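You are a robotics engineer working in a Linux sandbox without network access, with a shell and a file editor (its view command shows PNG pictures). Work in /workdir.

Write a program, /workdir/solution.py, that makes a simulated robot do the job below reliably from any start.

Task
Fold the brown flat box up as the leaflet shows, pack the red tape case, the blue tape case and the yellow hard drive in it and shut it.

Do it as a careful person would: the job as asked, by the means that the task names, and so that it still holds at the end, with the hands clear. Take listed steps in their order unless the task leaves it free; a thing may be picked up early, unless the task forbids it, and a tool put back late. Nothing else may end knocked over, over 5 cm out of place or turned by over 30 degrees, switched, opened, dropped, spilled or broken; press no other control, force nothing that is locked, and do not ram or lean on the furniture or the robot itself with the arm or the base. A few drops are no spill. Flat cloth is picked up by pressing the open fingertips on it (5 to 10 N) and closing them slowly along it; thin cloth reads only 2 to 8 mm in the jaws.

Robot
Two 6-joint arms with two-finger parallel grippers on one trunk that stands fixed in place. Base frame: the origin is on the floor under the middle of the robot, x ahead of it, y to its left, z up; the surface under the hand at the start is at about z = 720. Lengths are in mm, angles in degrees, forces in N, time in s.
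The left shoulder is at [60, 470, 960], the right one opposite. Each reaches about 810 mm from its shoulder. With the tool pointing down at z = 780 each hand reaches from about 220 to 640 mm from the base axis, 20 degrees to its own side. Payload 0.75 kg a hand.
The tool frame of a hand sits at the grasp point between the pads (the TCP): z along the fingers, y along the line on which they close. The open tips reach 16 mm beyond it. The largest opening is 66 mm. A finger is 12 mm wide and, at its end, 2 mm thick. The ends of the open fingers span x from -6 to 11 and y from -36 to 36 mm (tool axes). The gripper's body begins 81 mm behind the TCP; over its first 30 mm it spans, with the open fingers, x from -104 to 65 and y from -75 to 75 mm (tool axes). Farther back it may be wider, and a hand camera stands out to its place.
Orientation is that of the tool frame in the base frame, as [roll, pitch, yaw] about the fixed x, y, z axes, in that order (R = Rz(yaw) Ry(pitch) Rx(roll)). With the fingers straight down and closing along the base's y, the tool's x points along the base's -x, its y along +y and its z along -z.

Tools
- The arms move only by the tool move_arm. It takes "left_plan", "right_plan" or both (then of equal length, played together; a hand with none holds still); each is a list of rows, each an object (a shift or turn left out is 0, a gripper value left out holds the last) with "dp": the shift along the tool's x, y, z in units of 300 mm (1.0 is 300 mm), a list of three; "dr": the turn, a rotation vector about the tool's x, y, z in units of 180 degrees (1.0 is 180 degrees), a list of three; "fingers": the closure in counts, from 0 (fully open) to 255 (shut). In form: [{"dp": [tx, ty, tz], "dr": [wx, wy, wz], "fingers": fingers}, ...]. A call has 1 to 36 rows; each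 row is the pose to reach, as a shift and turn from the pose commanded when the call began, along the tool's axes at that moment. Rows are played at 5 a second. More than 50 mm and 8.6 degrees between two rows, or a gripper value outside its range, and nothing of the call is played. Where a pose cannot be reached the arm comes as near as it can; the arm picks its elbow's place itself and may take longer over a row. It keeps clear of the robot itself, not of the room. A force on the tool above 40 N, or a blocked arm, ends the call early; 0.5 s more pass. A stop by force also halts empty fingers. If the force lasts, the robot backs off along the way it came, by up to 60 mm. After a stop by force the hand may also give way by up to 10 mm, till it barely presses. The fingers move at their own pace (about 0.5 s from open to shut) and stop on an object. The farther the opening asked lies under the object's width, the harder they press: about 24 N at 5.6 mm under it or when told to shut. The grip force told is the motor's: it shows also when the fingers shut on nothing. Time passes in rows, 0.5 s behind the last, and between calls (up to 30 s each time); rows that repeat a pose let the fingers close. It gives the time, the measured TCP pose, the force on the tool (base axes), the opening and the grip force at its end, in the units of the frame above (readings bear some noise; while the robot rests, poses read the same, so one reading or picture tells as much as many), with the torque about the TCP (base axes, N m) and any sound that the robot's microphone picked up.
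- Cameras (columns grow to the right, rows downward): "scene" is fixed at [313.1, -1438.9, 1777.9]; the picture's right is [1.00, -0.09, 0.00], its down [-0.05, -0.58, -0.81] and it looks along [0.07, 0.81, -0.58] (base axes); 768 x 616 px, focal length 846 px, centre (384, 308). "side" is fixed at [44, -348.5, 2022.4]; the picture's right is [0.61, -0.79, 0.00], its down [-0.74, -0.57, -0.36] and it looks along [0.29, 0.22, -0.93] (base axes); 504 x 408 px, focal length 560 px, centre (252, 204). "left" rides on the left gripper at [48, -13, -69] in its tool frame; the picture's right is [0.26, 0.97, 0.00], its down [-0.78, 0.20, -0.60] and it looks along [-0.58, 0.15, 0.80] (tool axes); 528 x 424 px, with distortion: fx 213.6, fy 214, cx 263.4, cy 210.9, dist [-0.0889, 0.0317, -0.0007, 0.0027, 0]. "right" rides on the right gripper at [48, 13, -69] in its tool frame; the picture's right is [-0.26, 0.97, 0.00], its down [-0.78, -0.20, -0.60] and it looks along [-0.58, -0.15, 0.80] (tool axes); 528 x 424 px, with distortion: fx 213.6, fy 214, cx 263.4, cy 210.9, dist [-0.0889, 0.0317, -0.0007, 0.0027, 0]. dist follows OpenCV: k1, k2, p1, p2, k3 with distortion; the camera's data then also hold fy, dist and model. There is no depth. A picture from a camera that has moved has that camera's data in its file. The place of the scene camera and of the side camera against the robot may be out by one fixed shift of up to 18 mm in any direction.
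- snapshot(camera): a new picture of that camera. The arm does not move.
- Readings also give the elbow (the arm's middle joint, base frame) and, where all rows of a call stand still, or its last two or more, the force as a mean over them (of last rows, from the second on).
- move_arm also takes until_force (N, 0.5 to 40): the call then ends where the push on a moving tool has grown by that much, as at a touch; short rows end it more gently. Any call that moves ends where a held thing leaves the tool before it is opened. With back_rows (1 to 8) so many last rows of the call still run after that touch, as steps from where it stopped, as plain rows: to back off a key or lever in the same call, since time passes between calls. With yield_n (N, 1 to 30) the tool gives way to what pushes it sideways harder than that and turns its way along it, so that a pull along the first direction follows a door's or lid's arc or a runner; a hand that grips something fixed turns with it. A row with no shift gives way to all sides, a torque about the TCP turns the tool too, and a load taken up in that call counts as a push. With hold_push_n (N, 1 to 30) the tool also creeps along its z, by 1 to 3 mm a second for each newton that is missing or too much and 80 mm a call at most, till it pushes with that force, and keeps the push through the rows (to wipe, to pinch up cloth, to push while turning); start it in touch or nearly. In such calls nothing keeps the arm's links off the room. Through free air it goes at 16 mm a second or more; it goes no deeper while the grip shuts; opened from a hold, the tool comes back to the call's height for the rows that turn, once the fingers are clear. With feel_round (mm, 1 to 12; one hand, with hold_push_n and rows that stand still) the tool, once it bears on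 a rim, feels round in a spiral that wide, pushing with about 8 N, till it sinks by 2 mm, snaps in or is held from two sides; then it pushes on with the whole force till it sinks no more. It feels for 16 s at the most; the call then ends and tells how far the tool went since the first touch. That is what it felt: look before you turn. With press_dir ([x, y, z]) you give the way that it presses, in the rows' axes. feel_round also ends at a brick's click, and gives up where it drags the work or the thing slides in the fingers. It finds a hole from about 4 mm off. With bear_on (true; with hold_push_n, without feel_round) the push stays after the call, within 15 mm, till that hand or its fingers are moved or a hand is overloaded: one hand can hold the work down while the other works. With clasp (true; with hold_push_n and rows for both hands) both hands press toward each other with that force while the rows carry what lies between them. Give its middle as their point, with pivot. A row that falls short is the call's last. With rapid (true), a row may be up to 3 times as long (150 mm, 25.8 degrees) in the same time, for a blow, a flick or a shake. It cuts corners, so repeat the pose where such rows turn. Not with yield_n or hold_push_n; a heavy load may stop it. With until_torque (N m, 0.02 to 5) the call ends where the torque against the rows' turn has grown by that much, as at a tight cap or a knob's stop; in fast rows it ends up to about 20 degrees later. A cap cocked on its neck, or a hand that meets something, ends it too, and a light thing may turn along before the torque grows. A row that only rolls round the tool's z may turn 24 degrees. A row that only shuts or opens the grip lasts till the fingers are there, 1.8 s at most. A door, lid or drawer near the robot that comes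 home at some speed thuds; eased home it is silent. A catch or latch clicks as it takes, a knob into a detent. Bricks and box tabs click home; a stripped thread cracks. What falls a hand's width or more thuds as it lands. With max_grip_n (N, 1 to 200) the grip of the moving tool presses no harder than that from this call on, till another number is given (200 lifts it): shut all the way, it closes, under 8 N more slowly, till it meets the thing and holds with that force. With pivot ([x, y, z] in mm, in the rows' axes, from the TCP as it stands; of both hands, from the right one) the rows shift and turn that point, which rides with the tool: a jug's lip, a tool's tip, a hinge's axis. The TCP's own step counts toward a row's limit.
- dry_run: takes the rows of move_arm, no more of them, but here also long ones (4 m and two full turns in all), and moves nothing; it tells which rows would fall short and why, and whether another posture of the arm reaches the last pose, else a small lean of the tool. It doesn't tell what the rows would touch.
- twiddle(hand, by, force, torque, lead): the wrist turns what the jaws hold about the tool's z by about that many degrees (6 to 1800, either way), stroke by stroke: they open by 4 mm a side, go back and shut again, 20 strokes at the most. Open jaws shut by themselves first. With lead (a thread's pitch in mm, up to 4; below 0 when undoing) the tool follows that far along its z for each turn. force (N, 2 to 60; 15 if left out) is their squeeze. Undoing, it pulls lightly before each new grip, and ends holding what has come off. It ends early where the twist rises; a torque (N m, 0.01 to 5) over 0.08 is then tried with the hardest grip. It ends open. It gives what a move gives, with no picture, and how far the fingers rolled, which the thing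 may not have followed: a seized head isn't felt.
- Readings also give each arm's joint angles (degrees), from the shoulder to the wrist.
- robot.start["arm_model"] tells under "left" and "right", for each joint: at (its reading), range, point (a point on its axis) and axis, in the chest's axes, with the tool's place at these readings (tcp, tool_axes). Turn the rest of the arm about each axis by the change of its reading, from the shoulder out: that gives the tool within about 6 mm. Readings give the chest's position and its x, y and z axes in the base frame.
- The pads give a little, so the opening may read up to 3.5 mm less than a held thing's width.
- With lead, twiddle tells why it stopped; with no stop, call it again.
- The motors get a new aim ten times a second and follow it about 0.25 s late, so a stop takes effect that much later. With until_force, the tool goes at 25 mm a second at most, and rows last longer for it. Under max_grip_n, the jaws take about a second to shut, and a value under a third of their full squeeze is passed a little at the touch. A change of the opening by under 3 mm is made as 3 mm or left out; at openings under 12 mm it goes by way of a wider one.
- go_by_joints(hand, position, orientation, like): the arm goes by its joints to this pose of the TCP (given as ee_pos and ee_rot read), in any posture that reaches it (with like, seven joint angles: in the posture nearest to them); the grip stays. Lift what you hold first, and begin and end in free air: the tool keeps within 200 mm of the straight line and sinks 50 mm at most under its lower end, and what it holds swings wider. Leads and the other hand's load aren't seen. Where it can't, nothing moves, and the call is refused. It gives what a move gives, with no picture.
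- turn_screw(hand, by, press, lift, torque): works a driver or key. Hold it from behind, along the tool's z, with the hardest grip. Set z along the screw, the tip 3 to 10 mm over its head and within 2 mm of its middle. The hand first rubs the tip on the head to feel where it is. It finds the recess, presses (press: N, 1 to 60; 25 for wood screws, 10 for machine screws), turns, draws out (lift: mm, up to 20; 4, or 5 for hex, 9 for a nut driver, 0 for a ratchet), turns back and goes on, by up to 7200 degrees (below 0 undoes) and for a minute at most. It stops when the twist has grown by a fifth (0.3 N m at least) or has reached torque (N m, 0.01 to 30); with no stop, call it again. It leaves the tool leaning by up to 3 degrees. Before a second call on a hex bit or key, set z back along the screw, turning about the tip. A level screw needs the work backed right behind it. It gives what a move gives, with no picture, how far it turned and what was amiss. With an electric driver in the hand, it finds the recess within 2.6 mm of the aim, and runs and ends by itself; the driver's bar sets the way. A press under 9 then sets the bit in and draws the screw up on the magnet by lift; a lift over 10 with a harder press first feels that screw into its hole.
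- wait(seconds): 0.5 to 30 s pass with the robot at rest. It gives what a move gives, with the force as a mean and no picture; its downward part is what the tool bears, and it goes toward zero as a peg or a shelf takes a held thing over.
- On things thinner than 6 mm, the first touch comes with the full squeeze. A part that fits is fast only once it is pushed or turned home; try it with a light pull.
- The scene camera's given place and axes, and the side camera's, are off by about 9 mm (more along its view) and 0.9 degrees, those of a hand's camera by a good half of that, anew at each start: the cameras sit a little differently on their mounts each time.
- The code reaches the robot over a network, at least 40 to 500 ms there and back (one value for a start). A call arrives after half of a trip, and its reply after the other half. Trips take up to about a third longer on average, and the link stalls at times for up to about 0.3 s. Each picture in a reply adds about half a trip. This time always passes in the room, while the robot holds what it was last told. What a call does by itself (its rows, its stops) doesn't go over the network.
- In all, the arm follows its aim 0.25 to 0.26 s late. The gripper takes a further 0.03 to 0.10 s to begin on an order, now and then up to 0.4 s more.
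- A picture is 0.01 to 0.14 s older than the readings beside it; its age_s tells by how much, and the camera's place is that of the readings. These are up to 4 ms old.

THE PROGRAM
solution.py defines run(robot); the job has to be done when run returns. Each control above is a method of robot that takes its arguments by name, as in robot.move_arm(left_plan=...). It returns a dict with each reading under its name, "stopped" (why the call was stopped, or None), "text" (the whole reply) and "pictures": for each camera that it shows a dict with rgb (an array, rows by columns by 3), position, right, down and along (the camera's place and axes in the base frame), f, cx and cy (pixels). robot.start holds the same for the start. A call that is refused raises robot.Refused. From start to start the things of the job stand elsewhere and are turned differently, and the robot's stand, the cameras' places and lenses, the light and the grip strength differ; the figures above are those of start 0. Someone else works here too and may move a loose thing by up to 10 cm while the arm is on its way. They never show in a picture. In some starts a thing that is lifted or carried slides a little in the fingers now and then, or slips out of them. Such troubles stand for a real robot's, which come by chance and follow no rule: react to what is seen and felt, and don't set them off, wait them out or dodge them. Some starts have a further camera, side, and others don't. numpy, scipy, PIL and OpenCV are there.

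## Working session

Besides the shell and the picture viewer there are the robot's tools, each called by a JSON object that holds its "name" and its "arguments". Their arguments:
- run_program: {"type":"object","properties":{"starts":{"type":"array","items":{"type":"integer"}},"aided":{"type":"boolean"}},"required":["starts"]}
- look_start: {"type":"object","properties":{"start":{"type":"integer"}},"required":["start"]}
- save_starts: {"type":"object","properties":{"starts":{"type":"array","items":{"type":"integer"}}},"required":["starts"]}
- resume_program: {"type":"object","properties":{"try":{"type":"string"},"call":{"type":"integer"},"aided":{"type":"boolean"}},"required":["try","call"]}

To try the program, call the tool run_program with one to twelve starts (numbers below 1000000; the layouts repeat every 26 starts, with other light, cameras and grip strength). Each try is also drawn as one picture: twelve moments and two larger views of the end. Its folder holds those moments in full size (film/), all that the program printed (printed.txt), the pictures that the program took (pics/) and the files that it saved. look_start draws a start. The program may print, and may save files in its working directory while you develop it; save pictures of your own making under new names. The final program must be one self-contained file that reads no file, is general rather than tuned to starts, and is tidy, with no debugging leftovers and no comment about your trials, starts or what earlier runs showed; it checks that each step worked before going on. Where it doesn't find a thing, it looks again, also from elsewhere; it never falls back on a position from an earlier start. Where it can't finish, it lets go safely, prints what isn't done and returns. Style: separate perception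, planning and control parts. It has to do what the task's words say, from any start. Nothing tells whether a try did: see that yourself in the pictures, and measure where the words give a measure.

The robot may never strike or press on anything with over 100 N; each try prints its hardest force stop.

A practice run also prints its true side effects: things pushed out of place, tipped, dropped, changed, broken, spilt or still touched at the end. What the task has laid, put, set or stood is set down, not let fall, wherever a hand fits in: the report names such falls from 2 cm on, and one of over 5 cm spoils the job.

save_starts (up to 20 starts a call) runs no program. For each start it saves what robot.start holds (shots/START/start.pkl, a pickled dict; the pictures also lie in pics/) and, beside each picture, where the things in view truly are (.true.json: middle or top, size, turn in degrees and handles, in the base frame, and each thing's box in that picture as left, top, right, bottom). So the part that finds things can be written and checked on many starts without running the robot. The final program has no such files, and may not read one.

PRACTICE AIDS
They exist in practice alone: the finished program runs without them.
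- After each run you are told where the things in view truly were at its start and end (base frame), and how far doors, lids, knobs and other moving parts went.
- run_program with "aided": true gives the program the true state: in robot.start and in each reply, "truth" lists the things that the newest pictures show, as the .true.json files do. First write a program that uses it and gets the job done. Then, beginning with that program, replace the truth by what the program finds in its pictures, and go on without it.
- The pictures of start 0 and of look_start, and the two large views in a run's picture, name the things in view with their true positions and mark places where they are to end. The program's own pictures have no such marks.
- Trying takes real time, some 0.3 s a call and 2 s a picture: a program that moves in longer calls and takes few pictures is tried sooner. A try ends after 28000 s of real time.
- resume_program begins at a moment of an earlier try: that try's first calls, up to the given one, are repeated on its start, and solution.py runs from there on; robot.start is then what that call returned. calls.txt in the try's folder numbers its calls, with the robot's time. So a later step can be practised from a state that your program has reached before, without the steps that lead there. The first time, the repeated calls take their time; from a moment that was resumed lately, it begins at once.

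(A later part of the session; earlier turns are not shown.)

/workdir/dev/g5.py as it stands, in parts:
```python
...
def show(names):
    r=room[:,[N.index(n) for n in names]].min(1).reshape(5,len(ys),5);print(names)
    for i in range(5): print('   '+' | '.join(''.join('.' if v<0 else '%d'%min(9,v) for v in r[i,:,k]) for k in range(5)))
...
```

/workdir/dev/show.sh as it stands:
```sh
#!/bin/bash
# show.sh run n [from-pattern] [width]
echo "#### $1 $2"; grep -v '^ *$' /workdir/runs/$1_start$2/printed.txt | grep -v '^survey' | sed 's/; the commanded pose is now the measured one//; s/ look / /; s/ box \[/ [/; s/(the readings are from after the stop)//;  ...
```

{"name": "run_program", "arguments": {"starts": [30,45,28,39,27,40,29,33,37,44,50,51], "aided": true}}

```text
start 30: the simulator could not run this start; take another

start 45: the program ran to its end; ended at 1630 s after 878 calls; force stops 0; side effects: none; picture: runs/069_start45/film.png
truly, at the start (base frame, mm): brown flat box middle [489.0, -257.0, 721.0], turned -169.0 degrees; red tape case middle [595.0, 71.0, 740.0], turned -92.0 degrees; brown flat box inside top [489.0, -259.0, 723.0], turned -169.0 degrees; blue tape case middle [510.0, 73.0, 740.0], turned -92.0 degrees; yellow hard drive middle [425.0, 76.0, 740.0], turned -92.0 degrees; brown flat box right front ear middle [349.0, -182.0, 721.0], turned to -0.0 degrees (shut 90.0, open 0.0); brown flat box right side middle [368.0, -281.0, 721.0], turned to 0.0 degrees (shut 90.0, open 0.0); brown flat box front wall middle [470.0, -161.0, 721.0], turned to -0.0 degrees (shut 90.0, open 0.0); brown flat box wall top middle [465.0, -136.0, 721.0], turned to -0.0 degrees (shut 90.0, open 0.0); brown flat box right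 back ear middle [387.0, -376.0, 721.0], turned to 0.0 degrees (shut 90.0, open 0.0); brown flat box inner wall middle [461.0, -112.0, 721.0], turned to 0.0 degrees (shut 90.0, open 0.0); small work board middle [510.0, 73.0, 726.0], turned -92.0 degrees; brown flat box back wall middle [508.0, -353.0, 721.0], turned to -0.0 degrees (shut 90.0, open 0.0); brown flat box right lid wing middle [415.0, -469.0, 721.0], turned to 0.0 degrees (shut 90.0, open 0.0); brown flat box left front ear middle [590.0, -135.0, 721.0], turned to -0.0 degrees (shut 90.0, open 0.0); brown flat box left side middle [610.0, -233.0, 721.0], turned to 0.0 degrees (shut 90.0, open 0.0)
truly, at the end (base frame, mm): brown flat box middle [379.0, -120.0, 721.0], turned -161.0 degrees; red tape case middle [328.0, -143.0, 731.0], turned -71.0 degrees; brown flat box inside top [379.0, -121.0, 723.0], turned -161.0 degrees; blue tape case middle [431.0, -106.0, 731.0], turned -69.0 degrees; yellow hard drive middle [380.0, -124.0, 731.0], turned -72.0 degrees; brown flat box right back ear middle [329.0, -214.0, 743.0], turned to 89.3 degrees (shut 90.0, open 0.0); brown flat box back wall middle [403.0, -193.0, 743.0], turned to 87.2 degrees (shut 90.0, open 0.0); brown flat box right lid wing middle [289.0, -155.0, 745.0], turned to 94.2 degrees (shut 90.0, open 0.0); brown flat box right side middle [282.0, -152.0, 743.0], turned to 89.9 degrees (shut 90.0, open 0.0); brown flat box lid middle [381.0, -126.0, 761.0], turned to 95.4 degrees (shut 90.0, open 0.0); brown flat box left back ear middle [475.0, -165.0, 743.0], turned to 89.4 degrees (shut 90.0, open 0.0); red synthesiser plug middle [541.0, -564.0, 727.0], turned -90.0 degrees; red synthesiser plug middle [541.0, -606.0, 727.0],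 turned -90.0 degrees; brown flat box wall top middle [355.0, -50.0, 764.0], turned to 95.0 degrees (shut 90.0, open 0.0); brown flat box lid flap middle [358.0, -58.0, 741.0], turned to 84.0 degrees (shut 90.0, open 0.0); brown flat box left lid wing middle [472.0, -94.0, 745.0], turned to 89.6 degrees (shut 90.0, open 0.0)
truly, parts that move: brown flat box right front ear turns from 90 (shut) to 0 (open) degrees: -0 at the start, -62 to 125.7 on the way, 89.5 at the end; brown flat box right side turns from 90 (shut) to 0 (open) degrees: 0 at the start, 0 to 155.6 on the way, 89.9 at the end; brown flat box front wall turns from 90 (shut) to 0 (open) degrees: -0 at the start, -0.4 to 90.6 on the way, 89.3 at the end; brown flat box wall top turns from 90 (shut) to 0 (open) degrees: -0 at the start, -0.3 to 122.7 on the way, 95 at the end; brown flat box right back ear turns from 90 (shut) to 0 (open) degrees: 0 at the start, -62 to 163.1 on the way, 89.3 at the end; brown flat box inner wall turns from 90 (shut) to 0 (open) degrees: 0 at the start, -1.3 to 108.5 on the way, 84.1 at the end; brown flat box back wall turns from 90 (shut) to 0 (open) degrees: -0 at the start, -0.5 to 90.6 on the way, 87.2 at the end; brown flat box right lid wing turns from 90 (shut) to 0 (open) degrees: 0 at the start, 0 to 160.6 on the way, 94.2 at the end

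start 28: the program ran to its end; ended at 1095 s after 663 calls; force stops 6, the hardest at 45 N; side effects: none; picture: runs/069_start28/film.png
truly, at the start (base frame, mm): brown flat box middle [514.0, -208.0, 721.0], turned -172.0 degrees; red tape case middle [552.0, 232.0, 740.0], turned -40.0 degrees; brown flat box inside top [514.0, -210.0, 723.0], turned -172.0 degrees; blue tape case middle [498.0, 166.0, 740.0], turned -40.0 degrees; yellow hard drive middle [443.0, 101.0, 740.0], turned -40.0 degrees; brown flat box right side middle [392.0, -224.0, 721.0], turned to 0.0 degrees (shut 90.0, open 0.0); brown flat box right front ear middle [379.0, -125.0, 721.0], turned to -0.0 degrees (shut 90.0, open 0.0); brown flat box front wall middle [501.0, -111.0, 721.0], turned to -0.0 degrees (shut 90.0, open 0.0); brown flat box right back ear middle [405.0, -321.0, 721.0], turned to 0.0 degrees (shut 90.0, open 0.0); brown flat box wall top middle [498.0, -86.0, 721.0], turned to -0.0 degrees (shut 90.0, open 0.0); brown flat box inner wall middle [495.0, -62.0, 721.0], turned to 0.0 degrees (shut 90.0, open 0.0); brown flat box back wall middle [527.0, -306.0, 721.0], turned to -0.0 degrees (shut 90.0, open 0.0); small work board middle [498.0, 166.0, 726.0], turned -40.0 degrees; brown flat box right lid wing middle [427.0, -416.0, 721.0], turned to 0.0 degrees (shut 90.0, open 0.0); brown flat box left side middle [636.0, -192.0, 721.0], turned to 0.0 degrees (shut 90.0, open 0.0); brown flat box left front ear middle [623.0, -93.0, 721.0], turned to -0.0 degrees (shut 90.0, open 0.0)
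truly, at the end (base frame, mm): brown flat box middle [381.0, -130.0, 721.0], turned 146.0 degrees; red tape case middle [552.0, 232.0, 740.0], turned -40.0 degrees; brown flat box inside top [380.0, -132.0, 723.0], turned 146.0 degrees; blue tape case middle [498.0, 166.0, 740.0], turned -40.0 degrees; yellow hard drive middle [443.0, 101.0, 740.0], turned -40.0 degrees; brown flat box left lid wing middle [366.0, -354.0, 722.0], turned to 0.4 degrees (shut 90.0, open 0.0); brown flat box lid flap middle [224.0, -362.0, 722.0], turned to 0.0 degrees (shut 90.0, open 0.0); brown flat box lid middle [274.0, -288.0, 722.0], turned to -0.0 degrees (shut 90.0, open 0.0); brown flat box left back ear middle [400.0, -242.0, 743.0], turned to 69.5 degrees (shut 90.0, open 0.0); brown flat box back wall middle [326.0, -211.0, 722.0], turned to 0.0 degrees (shut 90.0, open 0.0); brown flat box right lid wing middle [179.0, -227.0, 722.0], turned to 0.3 degrees (shut 90.0, open 0.0); brown flat box right back ear middle [273.0, -152.0, 743.0], turned to 75.8 degrees (shut 90.0, open 0.0); brown flat box left side middle [465.0, -187.0, 743.0], turned to 90.4 degrees (shut 90.0, open 0.0); red synthesiser plug middle [541.0, -514.0, 727.0], turned -90.0 degrees; red synthesiser plug middle [541.0, -556.0, 727.0], turned -90.0 degrees; small work board middle [498.0, 166.0, 726.0], turned -40.0 degrees
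truly, parts that move: brown flat box right side turns from 90 (shut) to 0 (open) degrees: 0 at the start, 0 to 159.2 on the way, 90.3 at the end; brown flat box right front ear turns from 90 (shut) to 0 (open) degrees: -0 at the start, -74 to 129 on the way, 87.3 at the end; brown flat box front wall turns from 90 (shut) to 0 (open) degrees: -0 at the start, -0.3 to 90.6 on the way, 51 at the end; brown flat box right back ear turns from 90 (shut) to 0 (open) degrees: 0 at the start, -74 to 138.2 on the way, 75.8 at the end; brown flat box wall top turns from 90 (shut) to 0 (open) degrees: -0 at the start, -0.1 to 123.3 on the way, 48.4 at the end; brown flat box inner wall turns from 90 (shut) to 0 (open) degrees: 0 at the start, -2.1 to 109.6 on the way, 64.3 at the end; brown flat box back wall turns from 90 (shut) to 0 (open) degrees: -0 at the start, -0.6 to 1 on the way, 0 at the end; brown flat box right lid wing turns from 90 (shut) to 0 (open) degrees: 0 at the start, 0 to 0.6 on the way, 0.3 at the end

start 39: the program ran to its end; ended at 1551 s after 837 calls; force stops 0; side effects: none; picture: runs/069_start39/film.png
truly, at the start (base frame, mm): brown flat box middle [444.0, -167.0, 721.0], turned -172.0 degrees; red tape case middle [473.0, 171.0, 740.0], turned 100.0 degrees; brown flat box inside top [444.0, -169.0, 723.0], turned -172.0 degrees; blue tape case middle [557.0, 186.0, 740.0], turned 100.0 degrees; yellow hard drive middle [640.0, 201.0, 740.0], turned 100.0 degrees; small work board middle [557.0, 186.0, 726.0], turned 100.0 degrees; brown flat box right front ear middle [308.0, -86.0, 721.0], turned to -0.0 degrees (shut 90.0, open 0.0); brown flat box right side middle [322.0, -185.0, 721.0], turned to 0.0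 degrees (shut 90.0, open 0.0); brown flat box inner wall middle [423.0, -21.0, 721.0], turned to 0.0 degrees (shut 90.0, open 0.0); brown flat box front wall middle [430.0, -70.0, 721.0], turned to -0.0 degrees (shut 90.0, open 0.0); brown flat box wall top middle [427.0, -46.0, 721.0], turned to -0.0 degrees (shut 90.0, open 0.0); brown flat box right back ear middle [337.0, -282.0, 721.0], turned to 0.0 degrees (shut 90.0, open 0.0); brown flat box back wall middle [458.0, -265.0, 721.0], turned to -0.0 degrees (shut 90.0, open 0.0); brown flat box left front ear middle [552.0, -50.0, 721.0], turned to -0.0 degrees (shut 90.0, open 0.0); brown flat box left side middle [566.0, -150.0, 721.0], turned to 0.0 degrees (shut 90.0, open 0.0); brown flat box right lid wing middle [360.0, -376.0, 721.0], turned to 0.0 degrees (shut 90.0, open 0.0)
truly, at the end (base frame, mm): brown flat box middle [414.0, -81.0, 721.0], turned -167.0 degrees; brown flat box inside top [414.0, -83.0, 723.0], turned -167.0 degrees; brown flat box right back ear middle [356.0, -170.0, 743.0], turned to 89.3 degrees (shut 90.0, open 0.0); red synthesiser plug middle [491.0, -514.0, 727.0], turned -90.0 degrees; red synthesiser plug middle [491.0, -556.0, 727.0], turned -90.0 degrees; brown flat box back wall middle [432.0, -157.0, 743.0], turned to 87.2 degrees (shut 90.0, open 0.0); blue synthesiser plug middle [491.0, -598.0, 727.0], turned -90.0 degrees; brown flat box right lid wing middle [321.0, -108.0, 745.0], turned to 89.7 degrees (shut 90.0, open 0.0); brown flat box right side middle [315.0, -104.0, 743.0], turned to 89.7 degrees (shut 90.0, open 0.0); blue synthesiser plug middle [491.0, -640.0, 727.0], turned -90.0 degrees; brown flat box lid middle [416.0, -88.0, 761.0], turned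 to 95.4 degrees (shut 90.0, open 0.0); small work board middle [557.0, 186.0, 726.0], turned 100.0 degrees; yellow synthesiser plug middle [491.0, -682.0, 727.0], turned -90.0 degrees
truly, parts that move: brown flat box right front ear turns from 90 (shut) to 0 (open) degrees: -0 at the start, -73.3 to 127.2 on the way, 89.5 at the end; brown flat box right side turns from 90 (shut) to 0 (open) degrees: 0 at the start, 0 to 159 on the way, 89.7 at the end; brown flat box inner wall turns from 90 (shut) to 0 (open) degrees: 0 at the start, -1.3 to 108.9 on the way, 91.5 at the end; brown flat box front wall turns from 90 (shut) to 0 (open) degrees: -0 at the start, -0.4 to 90.6 on the way, 89.3 at the end; brown flat box wall top turns from 90 (shut) to 0 (open) degrees: -0 at the start, -0.3 to 119.7 on the way, 87.5 at the end; brown flat box right back ear turns from 90 (shut) to 0 (open) degrees: 0 at the start, -73.2 to 164.1 on the way, 89.3 at the end; brown flat box back wall turns from 90 (shut) to 0 (open) degrees: -0 at the start, -0.6 to 90.6 on the way, 87.2 at the end; brown flat box left front ear turns from 90 (shut) to 0 (open) degrees: -0 at the start, -69.6 to 126.2 on the way, 89.5 at the end

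start 27: the simulator could not run this start; take another

start 40: the program ran to its end; ended at 1664 s after 934 calls; force stops 2, the hardest at 43 N; side effects: none; picture: runs/069_start40/film.png
truly, at the start (base frame, mm): brown flat box middle [405.0, -250.0, 721.0], turned 150.0 degrees; red tape case middle [459.0, 49.0, 740.0], turned -118.0 degrees; brown flat box inside top [404.0, -251.0, 723.0], turned 150.0 degrees; blue tape case middle [384.0, 89.0, 740.0], turned -118.0 degrees; yellow hard drive middle [309.0, 129.0, 740.0], turned -118.0 degrees; small work board middle [384.0, 89.0, 726.0], turned -118.0 degrees; brown flat box right side middle [299.0, -188.0, 721.0], turned to 0.0 degrees (shut 90.0, open 0.0); brown flat box right front ear middle [349.0, -101.0, 721.0], turned to -0.0 degrees (shut 90.0, open 0.0); brown flat box right back ear middle [250.0, -272.0, 721.0], turned to 0.0 degrees (shut 90.0, open 0.0); brown flat box front wall middle [454.0, -165.0, 721.0], turned to -0.0 degrees (shut 90.0, open 0.0); brown flat box wall top middle [467.0, -144.0, 721.0], turned to -0.0 degrees (shut 90.0, open 0.0); brown flat box inner wall middle [479.0, -123.0, 721.0], turned to 0.0 degrees (shut 90.0, open 0.0); brown flat box back wall middle [355.0, -335.0, 721.0], turned to -0.0 degrees (shut 90.0, open 0.0); brown flat box right lid wing middle [209.0, -361.0, 721.0], turned to 0.0 degrees (shut 90.0, open 0.0); brown flat box left side middle [511.0, -312.0, 721.0], turned to 0.0 degrees (shut 90.0, open 0.0); brown flat box lid middle [309.0, -415.0, 721.0], turned to 0.0 degrees (shut 90.0, open 0.0)
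truly, at the end (base frame, mm): brown flat box middle [353.0, -152.0, 721.0], turned -155.0 degrees; red tape case middle [302.0, -175.0, 731.0], turned -67.0 degrees; brown flat box inside top [353.0, -154.0, 723.0], turned -155.0 degrees; blue tape case middle [403.0, -131.0, 731.0], turned -64.0 degrees; yellow hard drive middle [354.0, -150.0, 731.0], turned -65.0 degrees; brown flat box right back ear middle [313.0, -251.0, 743.0], turned to 89.4 degrees (shut 90.0, open 0.0); brown flat box back wall middle [385.0, -223.0, 743.0], turned to 87.2 degrees (shut 90.0, open 0.0); brown flat box right lid wing middle [268.0, -197.0, 745.0], turned to 94.3 degrees (shut 90.0, open 0.0); brown flat box right side middle [260.0, -194.0, 743.0], turned to 90.3 degrees (shut 90.0, open 0.0); brown flat box lid middle [356.0, -159.0, 761.0], turned to 95.4 degrees (shut 90.0, open 0.0); red synthesiser plug middle [441.0, -564.0, 727.0], turned -90.0 degrees; brown flat box left back ear middle [453.0, -187.0, 743.0], turned to 89.3 degrees (shut 90.0, open 0.0); red synthesiser plug middle [441.0, -606.0, 727.0], turned -90.0 degrees; brown flat box wall top middle [322.0, -85.0, 765.0], turned to 90.2 degrees (shut 90.0, open 0.0); blue synthesiser plug middle [441.0, -648.0, 727.0], turned -90.0 degrees; brown flat box lid flap middle [325.0, -92.0, 741.0], turned to 82.3 degrees (shut 90.0, open 0.0)
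truly, parts that move: brown flat box right side turns from 90 (shut) to 0 (open) degrees: 0 at the start, 0 to 158.6 on the way, 90.3 at the end; brown flat box right front ear turns from 90 (shut) to 0 (open) degrees: -0 at the start, -72 to 138.5 on the way, 89.6 at the end; brown flat box right back ear turns from 90 (shut) to 0 (open) degrees: 0 at the start, -72 to 164.8 on the way, 89.4 at the end; brown flat box front wall turns from 90 (shut) to 0 (open) degrees: -0 at the start, -0.4 to 90.4 on the way, 89.4 at the end; brown flat box wall top turns from 90 (shut) to 0 (open) degrees: -0 at the start, -0.2 to 118.8 on the way, 90.2 at the end; brown flat box inner wall turns from 90 (shut) to 0 (open) degrees: 0 at the start, -1.3 to 108.1 on the way, 90.3 at the end; brown flat box back wall turns from 90 (shut) to 0 (open) degrees: -0 at the start, -0.6 to 90.6 on the way, 87.2 at the end; brown flat box right lid wing turns from 90 (shut) to 0 (open) degrees: 0 at the start, 0 to 159.8 on the way, 94.3 at the end

start 29: the simulator could not run this start; take another

start 33: the simulator could not run this start; take another

start 37: the simulator could not run this start; take another

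start 44: the simulator could not run this start; take another

start 50: the program ran to its end; ended at 1373 s after 812 calls; force stops 0; side effects: none; picture: runs/069_start50/film.png
truly, at the start (base frame, mm): brown flat box middle [390.0, -127.0, 721.0], turned 151.0 degrees; red tape case middle [428.0, 146.0, 740.0], turned -109.0 degrees; brown flat box inside top [389.0, -129.0, 723.0], turned 151.0 degrees; blue tape case middle [347.0, 173.0, 740.0], turned -109.0 degrees; yellow hard drive middle [267.0, 201.0, 740.0], turned -109.0 degrees; brown flat box back wall middle [342.0, -213.0, 721.0], turned to -0.0 degrees (shut 90.0, open 0.0); brown flat box left side middle [498.0, -187.0, 721.0], turned to 0.0 degrees (shut 90.0, open 0.0); brown flat box left back ear middle [450.0, -272.0, 721.0], turned to 0.0 degrees (shut 90.0, open 0.0); brown flat box front wall middle [437.0, -41.0, 721.0], turned to -0.0 degrees (shut 90.0, open 0.0); brown flat box lid middle [297.0, -295.0, 721.0], turned to 0.0 degrees (shut 90.0, open 0.0); brown flat box left front ear middle [546.0, -99.0, 721.0], turned to -0.0 degrees (shut 90.0, open 0.0); brown flat box wall top middle [449.0, -19.0, 721.0], turned to -0.0 degrees (shut 90.0, open 0.0); brown flat box left lid wing middle [395.0, -352.0, 721.0], turned to 0.0 degrees (shut 90.0, open 0.0); brown flat box right side middle [282.0, -68.0, 721.0], turned to 0.0 degrees (shut 90.0, open 0.0); brown flat box right back ear middle [235.0, -153.0, 721.0], turned to 0.0 degrees (shut 90.0, open 0.0); brown flat box inner wall middle [461.0, 2.0, 721.0], turned to 0.0 degrees (shut 90.0, open 0.0)
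truly, at the end (base frame, mm): brown flat box middle [383.0, -90.0, 721.0], turned -170.0 degrees; brown flat box inside top [383.0, -91.0, 723.0], turned -170.0 degrees; red synthesiser plug middle [441.0, -464.0, 727.0], turned -90.0 degrees; red synthesiser plug middle [441.0, -506.0, 727.0], turned -90.0 degrees; blue synthesiser plug middle [441.0, -548.0, 727.0], turned -90.0 degrees; brown flat box right back ear middle [320.0, -176.0, 743.0], turned to 89.3 degrees (shut 90.0, open 0.0); small work board middle [347.0, 173.0, 726.0], turned -109.0 degrees; brown flat box back wall middle [397.0, -166.0, 743.0], turned to 87.2 degrees (shut 90.0, open 0.0); blue synthesiser plug middle [441.0, -590.0, 727.0], turned -90.0 degrees; yellow synthesiser plug middle [441.0, -632.0, 727.0], turned -90.0 degrees; brown flat box right lid wing middle [288.0, -112.0, 745.0], turned to 90.5 degrees (shut 90.0, open 0.0); brown flat box right side middle [283.0, -108.0, 743.0], turned to 89.8 degrees (shut 90.0, open 0.0); brown flat box lid middle [384.0, -97.0, 761.0], turned to 95.4 degrees (shut 90.0, open 0.0); red synthesiser lead middle [580.0, -485.0, 723.0]; yellow synthesiser plug middle [441.0, -674.0, 727.0], turned -90.0 degrees; blue synthesiser lead middle [580.0, -569.0, 723.0]
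truly, parts that move: brown flat box back wall turns from 90 (shut) to 0 (open) degrees: -0 at the start, -0.4 to 90.6 on the way, 87.2 at the end; brown flat box left side turns from 90 (shut) to 0 (open) degrees: 0 at the start, 0 to 159.1 on the way, 89.9 at the end; brown flat box left back ear turns from 90 (shut) to 0 (open) degrees: 0 at the start, -73.5 to 163.6 on the way, 89.3 at the end; brown flat box front wall turns from 90 (shut) to 0 (open) degrees: -0 at the start, -1.8 to 90.5 on the way, 89.3 at the end; brown flat box lid turns from 90 (shut) to 0 (open) degrees: 0 at the start, -0.2 to 95.6 on the way, 95.4 at the end; brown flat box left front ear turns from 90 (shut) to 0 (open) degrees: -0 at the start, -73.5 to 129.6 on the way, 89.5 at the end; brown flat box wall top turns from 90 (shut) to 0 (open) degrees: -0 at the start, -0 to 125.7 on the way, 95 at the end; brown flat box left lid wing turns from 90 (shut) to 0 (open) degrees: 0 at the start, 0 to 162.2 on the way, 94.6 at the end

start 51: the program ran to its end; ended at 1382 s after 812 calls; force stops 1, the hardest at 40 N; side effects: none; picture: runs/069_start51/film.png
truly, at the start (base frame, mm): brown flat box middle [446.0, -188.0, 721.0], turned 159.0 degrees; red tape case middle [452.0, 130.0, 740.0], turned -91.0 degrees; brown flat box inside top [446.0, -189.0, 723.0], turned 159.0 degrees; blue tape case middle [367.0, 132.0, 740.0], turned -91.0 degrees; yellow hard drive middle [282.0, 133.0, 740.0], turned -91.0 degrees; small work board middle [367.0, 132.0, 726.0], turned -91.0 degrees; brown flat box right side middle [331.0, -144.0, 721.0], turned to 0.0 degrees (shut 90.0, open 0.0); brown flat box right front ear middle [367.0, -50.0, 721.0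], turned to -0.0 degrees (shut 90.0, open 0.0); brown flat box right back ear middle [297.0, -235.0, 721.0], turned to 0.0 degrees (shut 90.0, open 0.0); brown flat box front wall middle [481.0, -96.0, 721.0], turned to -0.0 degrees (shut 90.0, open 0.0); brown flat box back wall middle [411.0, -280.0, 721.0], turned to -0.0 degrees (shut 90.0, open 0.0); brown flat box wall top middle [490.0, -73.0, 721.0], turned to -0.0 degrees (shut 90.0, open 0.0); brown flat box inner wall middle [499.0, -50.0, 721.0], turned to 0.0 degrees (shut 90.0, open 0.0); brown flat box right lid wing middle [271.0, -329.0, 721.0], turned to 0.0 degrees (shut 90.0, open 0.0); brown flat box lid middle [378.0, -366.0, 721.0], turned to 0.0 degrees (shut 90.0, open 0.0); brown flat box left side middle [562.0, -232.0, 721.0], turned to 0.0 degrees (shut 90.0, open 0.0)
truly, at the end (base frame, mm): brown flat box middle [388.0, -111.0, 721.0], turned -165.0 degrees; brown flat box inside top [388.0, -113.0, 723.0], turned -165.0 degrees; brown flat box right back ear middle [333.0, -203.0, 743.0], turned to 89.3 degrees (shut 90.0, open 0.0); brown flat box back wall middle [408.0, -186.0, 743.0], turned to 87.2 degrees (shut 90.0, open 0.0); red synthesiser plug middle [491.0, -514.0, 727.0], turned -90.0 degrees; brown flat box right lid wing middle [295.0, -142.0, 745.0], turned to 89.5 degrees (shut 90.0, open 0.0); brown flat box right side middle [290.0, -138.0, 743.0], turned to 89.7 degrees (shut 90.0, open 0.0); red synthesiser plug middle [491.0, -556.0, 727.0], turned -90.0 degrees; brown flat box lid middle [389.0, -118.0, 761.0], turned to 95.4 degrees (shut 90.0, open 0.0); small work board middle [367.0, 132.0, 726.0], turned -91.0 degrees; blue synthesiser plug middle [491.0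, -598.0, 727.0], turned -90.0 degrees; blue synthesiser plug middle [491.0, -640.0, 727.0], turned -90.0 degrees; brown flat box wall top middle [368.0, -40.0, 764.0], turned to 92.3 degrees (shut 90.0, open 0.0); yellow synthesiser plug middle [491.0, -682.0, 727.0], turned -90.0 degrees; brown flat box lid flap middle [370.0, -48.0, 741.0], turned to 84.0 degrees (shut 90.0, open 0.0); brown flat box inner wall middle [369.0, -44.0, 743.0], turned to 86.8 degrees (shut 90.0, open 0.0)
truly, parts that move: brown flat box right side turns from 90 (shut) to 0 (open) degrees: 0 at the start, 0 to 158.7 on the way, 89.7 at the end; brown flat box right front ear turns from 90 (shut) to 0 (open) degrees: -0 at the start, -72.4 to 128.1 on the way, 89.5 at the end; brown flat box right back ear turns from 90 (shut) to 0 (open) degrees: 0 at the start, -72.4 to 163.2 on the way, 89.3 at the end; brown flat box front wall turns from 90 (shut) to 0 (open) degrees: -0 at the start, -0.3 to 90.6 on the way, 89.3 at the end; brown flat box back wall turns from 90 (shut) to 0 (open) degrees: -0 at the start, -0.7 to 90.6 on the way, 87.2 at the end; brown flat box wall top turns from 90 (shut) to 0 (open) degrees: -0 at the start, -0.2 to 118.9 on the way, 92.3 at the end; brown flat box inner wall turns from 90 (shut) to 0 (open) degrees: 0 at the start, -1.3 to 108.1 on the way, 86.8 at the end; brown flat box right lid wing turns from 90 (shut) to 0 (open) degrees: 0 at the start, 0 to 160.7 on the way, 89.5 at the end
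```

```bash
cd /workdir/dev; for s in 30 27 29 33 37 44; do echo $s $(ls ../runs/069_start$s 2>/dev/null | tr '\n' ' ') $(tail -c 150 ../runs/069_start$s/printed.txt 2>/dev/null | tr -s ' '); done; free -m | head -2; cat > cl.sh <<'E'
#!/bin/bash
# compact log: cl.sh RUN START [from-regex] [chars]
/workdir/dev/show.sh $1 $2 | sed 's/ *$//; s/saved s[0-9] at call//; s/  */ /g; s/== done [a-z'"'"' ]* cpu/==/; s/TEXT //; s/ t[0-9]\+ / /; s/stopped in row/row/; s/ hand): the held thing left the tool/) slip/' | tr '\n' '|' | grep -o "${3:-#}.*" | cut -c1-${4:-3000}
E
chmod +x cl.sh; ./cl.sh 069 28 '#' 4000
```

```text
30 pics printed.txt solution.py
27 pics printed.txt solution.py
29 pics printed.txt solution.py
33 pics printed.txt solution.py
37 pics printed.txt solution.py
44 pics printed.txt solution.py
               total        used        free      shared  buff/cache   available
Mem:            3984         371        2813          13        1040        3613
#### 069 28|edge 246.0 board [271. 155.] [-2. -1.] box err [-3. -1.8 -0.6] items [ 0.9 -4.5 -0.1 -0.2] [-0.1 -2.8 0. -0. ] [-0.5 -2.1 -0.3 -0.3]|== 63 36 t 52.3|55 *rs=18|71 *rs=41|86 [ 433. -207. -169.]|101 *rs=91 rfe=-44|117 t232|135 *ls=21|148 *ls=43|166 *ls=99 lfe=-36(-43) lbe=-43|== 49 166 t 313.2|186 *rbe=73 ERR[1. 3. 0.]|198 *lbe=70|204 check True ERR[3. 2. 0.] moved 1|215 t416|226 check True ERR[1. 3. 0.] moved 1|234 *rfe=73|255 *lfe=82(72) DOUBT|262 *lfe=72 DOUBT|266 *lfe=72|== 30 266 t 501.8|284 *to=11 ERR[2. 3. 0.]|302 *to=22(28) ERR[ 1. 3. -0.] [ 375. -205. 171.]|319 *to=37|334 *to=40(47)|350 *to=46(52)|368 *to=67(74)|384 t699|404 *fr=28 *to=61 ls=88(80) ERR[3. 2. 0.]|412 row 1 (left) slip|426 row 1 (right hand): FORCE 40 N|lock the front wall: row 1 (right hand): FORCE 40 N|441 fr=90 to=177 rs=88 rfe=98(90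) lfe=99(90) ERR[3. 2. 0.]|456 row 19 (left hand): FORCE 40 N|lock the front wall: row 19 (left hand): FORCE 40 N|471 fr=104(51) to=176(121) ls=97(91) lfe=102(88) ERR[ 3. 3. -0.]|484 check True ERR[1. 3. 0.] moved 1|486 row 19 (left hand): FORCE 41 N|lock the front wall: row 19 (left hand): FORCE 41 N|501 fr=105(51) to=169(122) rfe=100(88) lfe=104(88) ERR[3. 2. 0.]|506 check True ERR[2. 3. 0.] moved 1|514 check True ERR[2. 3. 0.] moved 1|516 row 19 (left hand): FORCE 40 N|lock the front wall: row 19 (left hand): FORCE 40 N|531 fr=106(50) to=167(123) rfe=111(88) lfe=103(88) ERR[ 3. 3. -0.]|536 check True ERR[2. 3. 0.] moved 1|544 check True ERR[2. 4. 0.] moved 1|546 row 19 (left hand): FORCE 40 N|lock the front wall: row 19 (left hand): FORCE 40 N|561 fr=107(49) to=166(123) rfe=111(88) lfe=102(88) ERR[ 3. 3. -0.]|573 check False moved 0|577 fr=46 to=126 rfe=110(88)|590 row 20 (left hand): FORCE 45 N|lock the front wall: row 20 (left hand): FORCE 45 N|604 rfe=109(88)|620 row 21 (left) slip|648 row 7 (left hand): the arm was blocked|lock the front wall: row 7 (left hand): the arm was blocked|662 rfe=108(87)|STOPPED in lock the front wall : could not lock the front wall|saved stop at call 662 t 1090.1|
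```

```bash
cd /workdir/dev; for s in 30 27 29 33 37 44; do echo $s $(ls ../runs/069_start$s/pics | wc -l) $(stat -c '%y %s' ../runs/069_start$s/printed.txt | cut -c12-19,36-) $(ls -t --full-time ../runs/069_start$s/pics | sed -n 2p | cut -c40-); done; for s in 45 39 40 50 51 28; do echo $s $(stat -c '%y' ../runs/069_start$s/s0.pkl ../runs/069_start$s/film.png | cut -c12-19) $(ls ../runs/069_start$s/pics/*.png | wc -l); done; df -h /workdir | tail -1; dmesg 2>/dev/null | tail -3; for s in 45 39 40; do ./cl.sh 069 $s '#' 2600 | sed 's/ERR\[[^]]*\]/E/g; s/[0-9]* check True E moved [0-9]|//g'; done
```

```text
30 44 09:34:30 0 -01 00:00:00.000000000 +0000 000_left.json
27 44 09:34:22 0 -01 00:00:00.000000000 +0000 000_left.json
29 44 09:34:28 0 -01 00:00:00.000000000 +0000 000_left.json
33 44 09:35:39 0 -01 00:00:00.000000000 +0000 000_left.json
37 42 09:35:42 0 -01 00:00:00.000000000 +0000 000_left.json
44 44 09:35:39 0 -01 00:00:00.000000000 +0000 000_left.json
45 09:46:09 00:00:00 344
39 09:46:49 00:00:00 317
40 09:46:41 00:00:00 380
50 09:54:15 00:00:00 322
51 09:46:46 00:00:00 320
28 09:46:38 00:00:00 247
/dev/vda        252G   11G   71G  13% /
#### 069 45|edge 243.0 board [149. 269.] [-5. -1.] box err [-5.9 0. -0.2] items [-6.1 -0.9 0.1 -0. ] [-5.5 -0.1 0.1 0.2] [-5.2 -0.9 -0.2 0.1]|== 64 36 t 61.6|53 *rs=19|67 *rs=42|82 t168|99 *rs=88|115 t225|134 *ls=16|144 row 1 (right) slip|152 *ls=42 [ 402. -261. -168.]|170 *ls=90 lbe=-41|== 65 170 t 323.0|192 *rbe=71 ls=99(94)|206 ls=90(85) lfe=-38 *lbe=71(75)|223 t431|241 *rfe=70|262 *lfe=71|== 21 263 t 513.1|285 *to=9|306 *to=17 [ 381. -213. 169.]|322 *to=29|337 *to=41(48)|355 *to=70(75)|359 item yel [ 5 -296 12 -82]|364 item blu [ -92 -335 12 -82]|lift the front wall: no hand can get at the work|372 t744|388 t770|408 *fr=17(30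) *to=78(61) ls=86(80)|423 row 21 (left) slip|443 heard: click, click|450 *fr=88 *to=181|== 51 450 t 881.5|468 t914|485 *rw=19|503 *rw=92(96)|520 *lw=0|539 *lw=18|556 *lw=98(93)|572 *tu=10|588 *tu=30|604 *tu=57|== 10 604 t 1177.0|620 t1207|643 *rbe=89|667 *lbe=87|== 11 667 t 1270.7|683 *ba=31 *li=2|== 4 684 t 1303.5|690 item blu [-212 -157 12 70]|711 item blu [-47 2 3 -90]|715 item red [-258 -113 12 70]|728 item red [-216 -162 12 70]|732 item red [-217 -162 12 71]|754 item red [44 4 3 90]|774 item blu [-56 3 3 90]|778 item red [61 4 3 89]|783 item yel [-107 -170 12 70]|803 item yel [ 0 4 3 -90]|807 item red [ 65 5 3 -89]|811 item red [ 64 5 3 -89]|821 item red [ 54 5 3 -89]|825 item blu [-65 0 3 -88]|829 item blu [-65 1 3 -87]|842 item blu [-54 3 3 -87]|== 35 842 t 1534.4|877 *ba=89 *li=91 *tu=62(84) rbe=71(89)|== 4 877 t 1622.7|FINISHED B379,-120,-161 fr=89 to=95 in=84 ba=87 li=95 tu=84 rs=90 rfe=90 rbe=89 rw=94 ls=90 lfe=90 lbe=89 lw=90|
#### 069 39|edge 198.0 board [281. 151.] [-1. 5.] box err [-2.3 3.7 0.6] items [-5.4 3.4 0. 0.7] [-5.8 1.4 -0. 0.7] [-7. 2.5 -0. 0.4]|== 64 36 t 66.0|52 *rs=18|65 *rs=40 [ 459. -163. -175.]|82 *rs=92 rfe=-40 rbe=-36(-41)|99 t235|118 *ls=19|133 *ls=39|149 *ls=98(93) lfe=-35 lbe=-37|== 48 149 t 323.4|169 *rbe=74|180 *lbe=75|201 *rfe=73|221 t474|239 *lfe=71|== 26 240 t 512.6|261 *to=9|282 *to=16|298 *to=31 [ 392. -141. -174.]|308 row 3 (right) slip|316 *to=45(50)|333 *to=66(72)|349 t728|369 *fr=23 *to=63(58)|377 row 21 (left) slip|401 heard: click, click|405 *fr=101(89) *to=155(179) rs=88 rfe=70(90) lfe=80(90)|425 *fr=87 *to=182 E|== 30 425 t 857.3|443 t890|459 *rw=19|476 *rw=93|495 *lw=19|513 *lw=96|529 *tu=19|536 row 18 (right) slip|537 stopped (right) slip|544 *tu=61|== 8 544 t 1087.2|560 t1124|583 *rbe=93|607 *lbe=91|== 20 607 t 1192.2|630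 *ba=31 *li=-1|== 4 631 t 1238.7|636 item blu [-200 -227 12 89]|655 item blu [-46 2 3 90]|659 item red [-109 -233 13 88]|682 item red [50 2 3 89]|702 item blu [-58 2 3 -90]|706 item red [ 56 2 3 -90]|711 item yel [-241 -238 12 86]|715 item yel [-243 -238 12 86]|722 row 10 (left) slip|carrying the yellow hard drive: row 10 (left) slip|732 item yel [-192 -189 12 84]|736 item yel [-192 -190 12 84]|755 item yel [-1 4 3 90]|760 item red [ 62 4 3 -89]|765 item red [ 61 3 3 -89]|778 item red [ 59 7 3 -89]|782 item blu [-64 3 3 89]|787 item blu [-65 3 3 89]|799 item blu [-56 4 3 89]|== 9 799 t 1452.8|836 *ba=87 *li=91(95) *tu=68(84) E|== 5 836 t 1542.4|FINISHED B414,-81,-167 fr=89 to=88 in=92 ba=87 li=95 tu=84 rs=90 rfe=90 rbe=89 rw=90 ls=90 lfe=90 lbe=89 lw=96|
#### 069 40|edge 190.0 board [152. 273.] [-4. -2.] box err [-3.4 -1.2 -0.2] items [-3.6 -3. 0. -0.5] [-2.8 -3.9 -0.1 -0.2] [-5.8 -4. 0. -0.7]|== 63 40 t 61.0|57 *rs=13|70 *rs=36|85 *rs=91 rfe=-41 rbe=-44|103 *ls=17|118 *ls=38|136 *ls=90 lfe=1(-36)|== 45 136 t 273.9|152 lfe=1(-28)|175 *rbe=77 lfe=1(-28)|188 lfe=-0(-28) *lbe=75|205 lfe=2(-28)|224 *rfe=70 lfe=2(-28) DOUBT|231 *rfe=71 lfe=3(-28)|251 *lfe=-39 DOUBT|258 ls=79 *lfe=-36|274 ls=89(84)|293 *lfe=71|== 34 294 t 569.7|315 *to=10|335 *to=18|349 *to=32|364 *to=39(44)|378 *to=45(50)|395 *to=68(72)|411 t782|431 *fr=25 *to=63 rs=74(78)|449 row 1 (left hand): FORCE 40 N|lock the front wall: row 1 (left hand): FORCE 40 N|463 fr=76(38) to=175(74) rs=87 rfe=93(85) lfe=92(85)|479 row 6 (left hand): FORCE 43 N|lock the front wall: row 6 (left hand): FORCE 43 N|493 fr=81(38) to=174(74) rfe=98(85)|518 *fr=10 *to=188(70) rfe=96(77) lfe=95(79) DOUBT|525 *fr=7(13) *to=187(70) rfe=79 lfe=80|lift the front wall: no hand can get at the work|529 fr=95(13) to=192(70)|540 check False moved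 0|544 fr=2(13) to=182(70)|567 heard: click, click|571 *fr=91 *to=178|== 37 571 t 1050.5|589 t1083|605 *rw=20|622 *rw=92|640 *lw=17|656 *lw=92|672 *tu=22|686 *tu=50|== 7 686 t 1273.3|702 t1306|724 *rbe=91|746 *lbe=85|== 14 746 t 1365.7|762 *ba=33 *li=0|== 4 763 t 1397.8|769 item blu [-126 -204 12 39]|790 item blu [-46 2 3 -90]|794 item red [-176 -136 12 38]|814 item red [47 0 3 90]|830 item blu [-57 1 3 -90]|834 item red [58 -1 3 88]|839 item yel [ -74 -271 12 37]|859 item yel [ -2 0 3 -90]|863 item red [60 -2 3 87]|867 item red [60 -1 3 88]|880 item red [56 0 3 88]|884 item blu [-66 0 3 -89]|888 item blu [-66 1 3 -89]|899 item blu [-56 1 3 -89]|== 7 899 t 1569.1|933 *ba=87 *li=91(95) *tu=29(82) rbe=81(89)|== 4 933 t 1656.5|FINISHED B353,-152,-156 fr=89 to=90 in=90 ba=87 li=95 tu=82 rs=90 rfe=90 rbe=89 rw=94 ls=90 lfe=90 lbe=89 lw=90|
```

```bash
cd /workdir/dev; sed -n '410,428p' ../runs/069_start28/calls.txt | cut -c1-200; sed -n '438,451p' ../runs/069_start40/calls.txt | cut -c1-200; for s in 50 51; do ./cl.sh 069 $s '#' 2600 | sed 's/ERR\[[^]]*\]/E/g; s/[0-9]* check True E moved [0-9]|//g; s/item \(...\) /\1/g'; done; grep -a "FORCE" ../runs/069_start{28,40,51}/printed.txt | head -3 | cut -c1-400
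```

```text
410 739.2 s move_arm
411 744.3 s move_arm
412 745.5 s move_arm
413 746.5 s go_by_joints
414 747.5 s go_by_joints
415 749.5 s move_arm
416 750.5 s move_arm
417 751.5 s move_arm
418 752.5 s move_arm
419 754.7 s move_arm
420 757.2 s move_arm
421 759.3 s move_arm
422 761.8 s move_arm
423 763.5 s move_arm
424 765.0 s move_arm
425 766.4 s move_arm
426 767.4 s move_arm
427 768.4 s go_by_joints
428 769.4 s go_by_joints
438 826.7 s move_arm
439 832.1 s move_arm
440 834.8 s move_arm
441 836.1 s move_arm
442 837.3 s move_arm
443 838.5 s move_arm
444 841.1 s move_arm
445 842.5 s move_arm
446 844.1 s move_arm
447 847.1 s move_arm
448 848.2 s move_arm
449 849.8 s move_arm
450 851.0 s go_by_joints
451 852.2 s go_by_joints
#### 069 50|edge 190.0 board [152. 275.] [-6. 1.] box err [-4.1 0.3 0. ] items [-6.5 -1.9 0.1 0.2] [-4.8 -1.3 1. 0.6] [-4.5 -2. -0.2 0.1]|== 100 38 t 75.6|56 *rs=13|71 *rs=36|86 *rs=89 rfe=-38 rbe=-40|104 *ls=17|112 row 1 (right) slip|120 *ls=37 [ 385. -125. 150.]|138 *ls=90 lbe=-44|== 5 138 t 284.7|154 t313|175 *rbe=68(77) DOUBT|182 *rbe=72(77)|202 *lbe=75|223 *rfe=72|244 rs=69(88) *lfe=72|== 20 245 t 470.8|262 rs=84|283 *to=5 [ 373. -145. -177.]|303 *to=13|320 *to=25(30) [ 372. -160. -176.]|335 *to=35(40)|351 *to=44(50)|366 *to=65(71)|382 t709|402 *fr=29 *to=53(58) rs=77 ls=88(81)|417 heard: click, click|424 *fr=89 *to=179 rs=70(90)|== 27 424 t 771.3|443 t801|459 *rw=18|474 *rw=92|490 *lw=20|508 *lw=102(96)|526 *tu=20|540 *tu=61|== 7 540 t 980.0|561 *rbe=83|573 *rbe=86(90)|593 *lbe=87|== 4 593 t 1047.4|616 *ba=35 *li=-5(0)|== 4 617 t 1089.5|622 blu[ -13 -263 12 60]|643 blu[-46 0 6 90]|648 blu[-46 1 3 -89]|669 blu[-47 3 3 90]|674 red[ -77 -223 12 62]|698 red[ 47 0 3 -90]|716 blu[-59 4 3 90]|720 red[ 55 1 3 -90]|725 yel[ 66 -303 12 62]|748 yel[-3 4 3 90]|753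 red[61 1 3 90]|757 blu[-65 3 3 89]|762 blu[-65 5 3 90]|774 blu[-56 8 3 90]|== 8 774 t 1281.0|811 *ba=87 *li=95 *tu=64(84)|== 4 811 t 1365.6|FINISHED B383,-90,-170 fr=89 to=95 in=84 ba=87 li=95 tu=84 rs=90 rfe=90 rbe=89 rw=90 ls=90 lfe=90 lbe=89 lw=95|
#### 069 51|edge 195.0 board [150. 268.] [-7. 4.] box err [-3.3 4.4 0.4] items [-6.5 2.3 0.1 0.8] [-6.5 0.8 0.1 0.5] [-5.5 0.4 -0.1 0.6]|== 61 36 t 56.5|49 row 9 (right hand): FORCE 40 N|the right side: row 9 (right hand): FORCE 40 N|57 *rs=17|71 *rs=37|87 *rs=91 rfe=-40 rbe=-44(-40)|106 *ls=17|120 *ls=38 [ 436. -185. 159.]|137 *ls=99(95) lfe=0(-42) lbe=-42|== 45 137 t 276.8|157 *rbe=77 lfe=1(-42)|169 lfe=1(-42) *lbe=77|186 lfe=2(-42)|205 *rfe=72 lfe=3(-42)|225 *lfe=-47(-43)|242 t483|262 *lfe=68(74)|== 45 263 t 523.9|285 *to=10|303 *to=20|314 row 1 (right) slip|322 *to=30(35) [ 373. -204. 177.]|338 *to=38(44)|353 *to=45(50)|371 *to=66(71) rbe=83(78)|387 t733|407 *fr=26 *to=64(59) rs=76(80)|425 heard: click, click|429 *fr=90 *to=179 rs=88 rfe=72(90) lfe=95(90)|== 19 429 t 792.1|447 t819|463 *rw=20|481 *rw=92|497 *lw=17|515 *lw=101(96)|531 *tu=22|545 *tu=54|== 8 545 t 996.0|563 t1035|584 *rbe=87|609 *lbe=89 E|== 20 609 t 1089.2|632 *ba=32 *li=0|== 4 633 t 1128.7|638 blu[ -44 -234 10 74]|659 blu[-46 1 3 -89]|663 red[-116 -219 12 74]|686 red[48 5 3 89]|702 blu[-61 1 3 -89]|706 red[ 57 6 3 -90]|711 yel[ 40 -258 12 74]|734 yel[-2 5 3 90]|739 red[66 6 3 88]|743 red[66 6 3 88]|753 red[55 3 3 88]|757 blu[-68 2 3 -89]|761 blu[-68 1 3 -89]|774 blu[-56 3 3 -90]|== 8 774 t 1291.6|811 *ba=87 *li=95 *tu=61(84)|== 5 811 t 1374.9|FINISHED B388,-111,-165 fr=89 to=92 in=87 ba=87 li=95 tu=84 rs=90 rfe=90 rbe=89 rw=90 ls=90 lfe=90 lbe=89 lw=95|
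```

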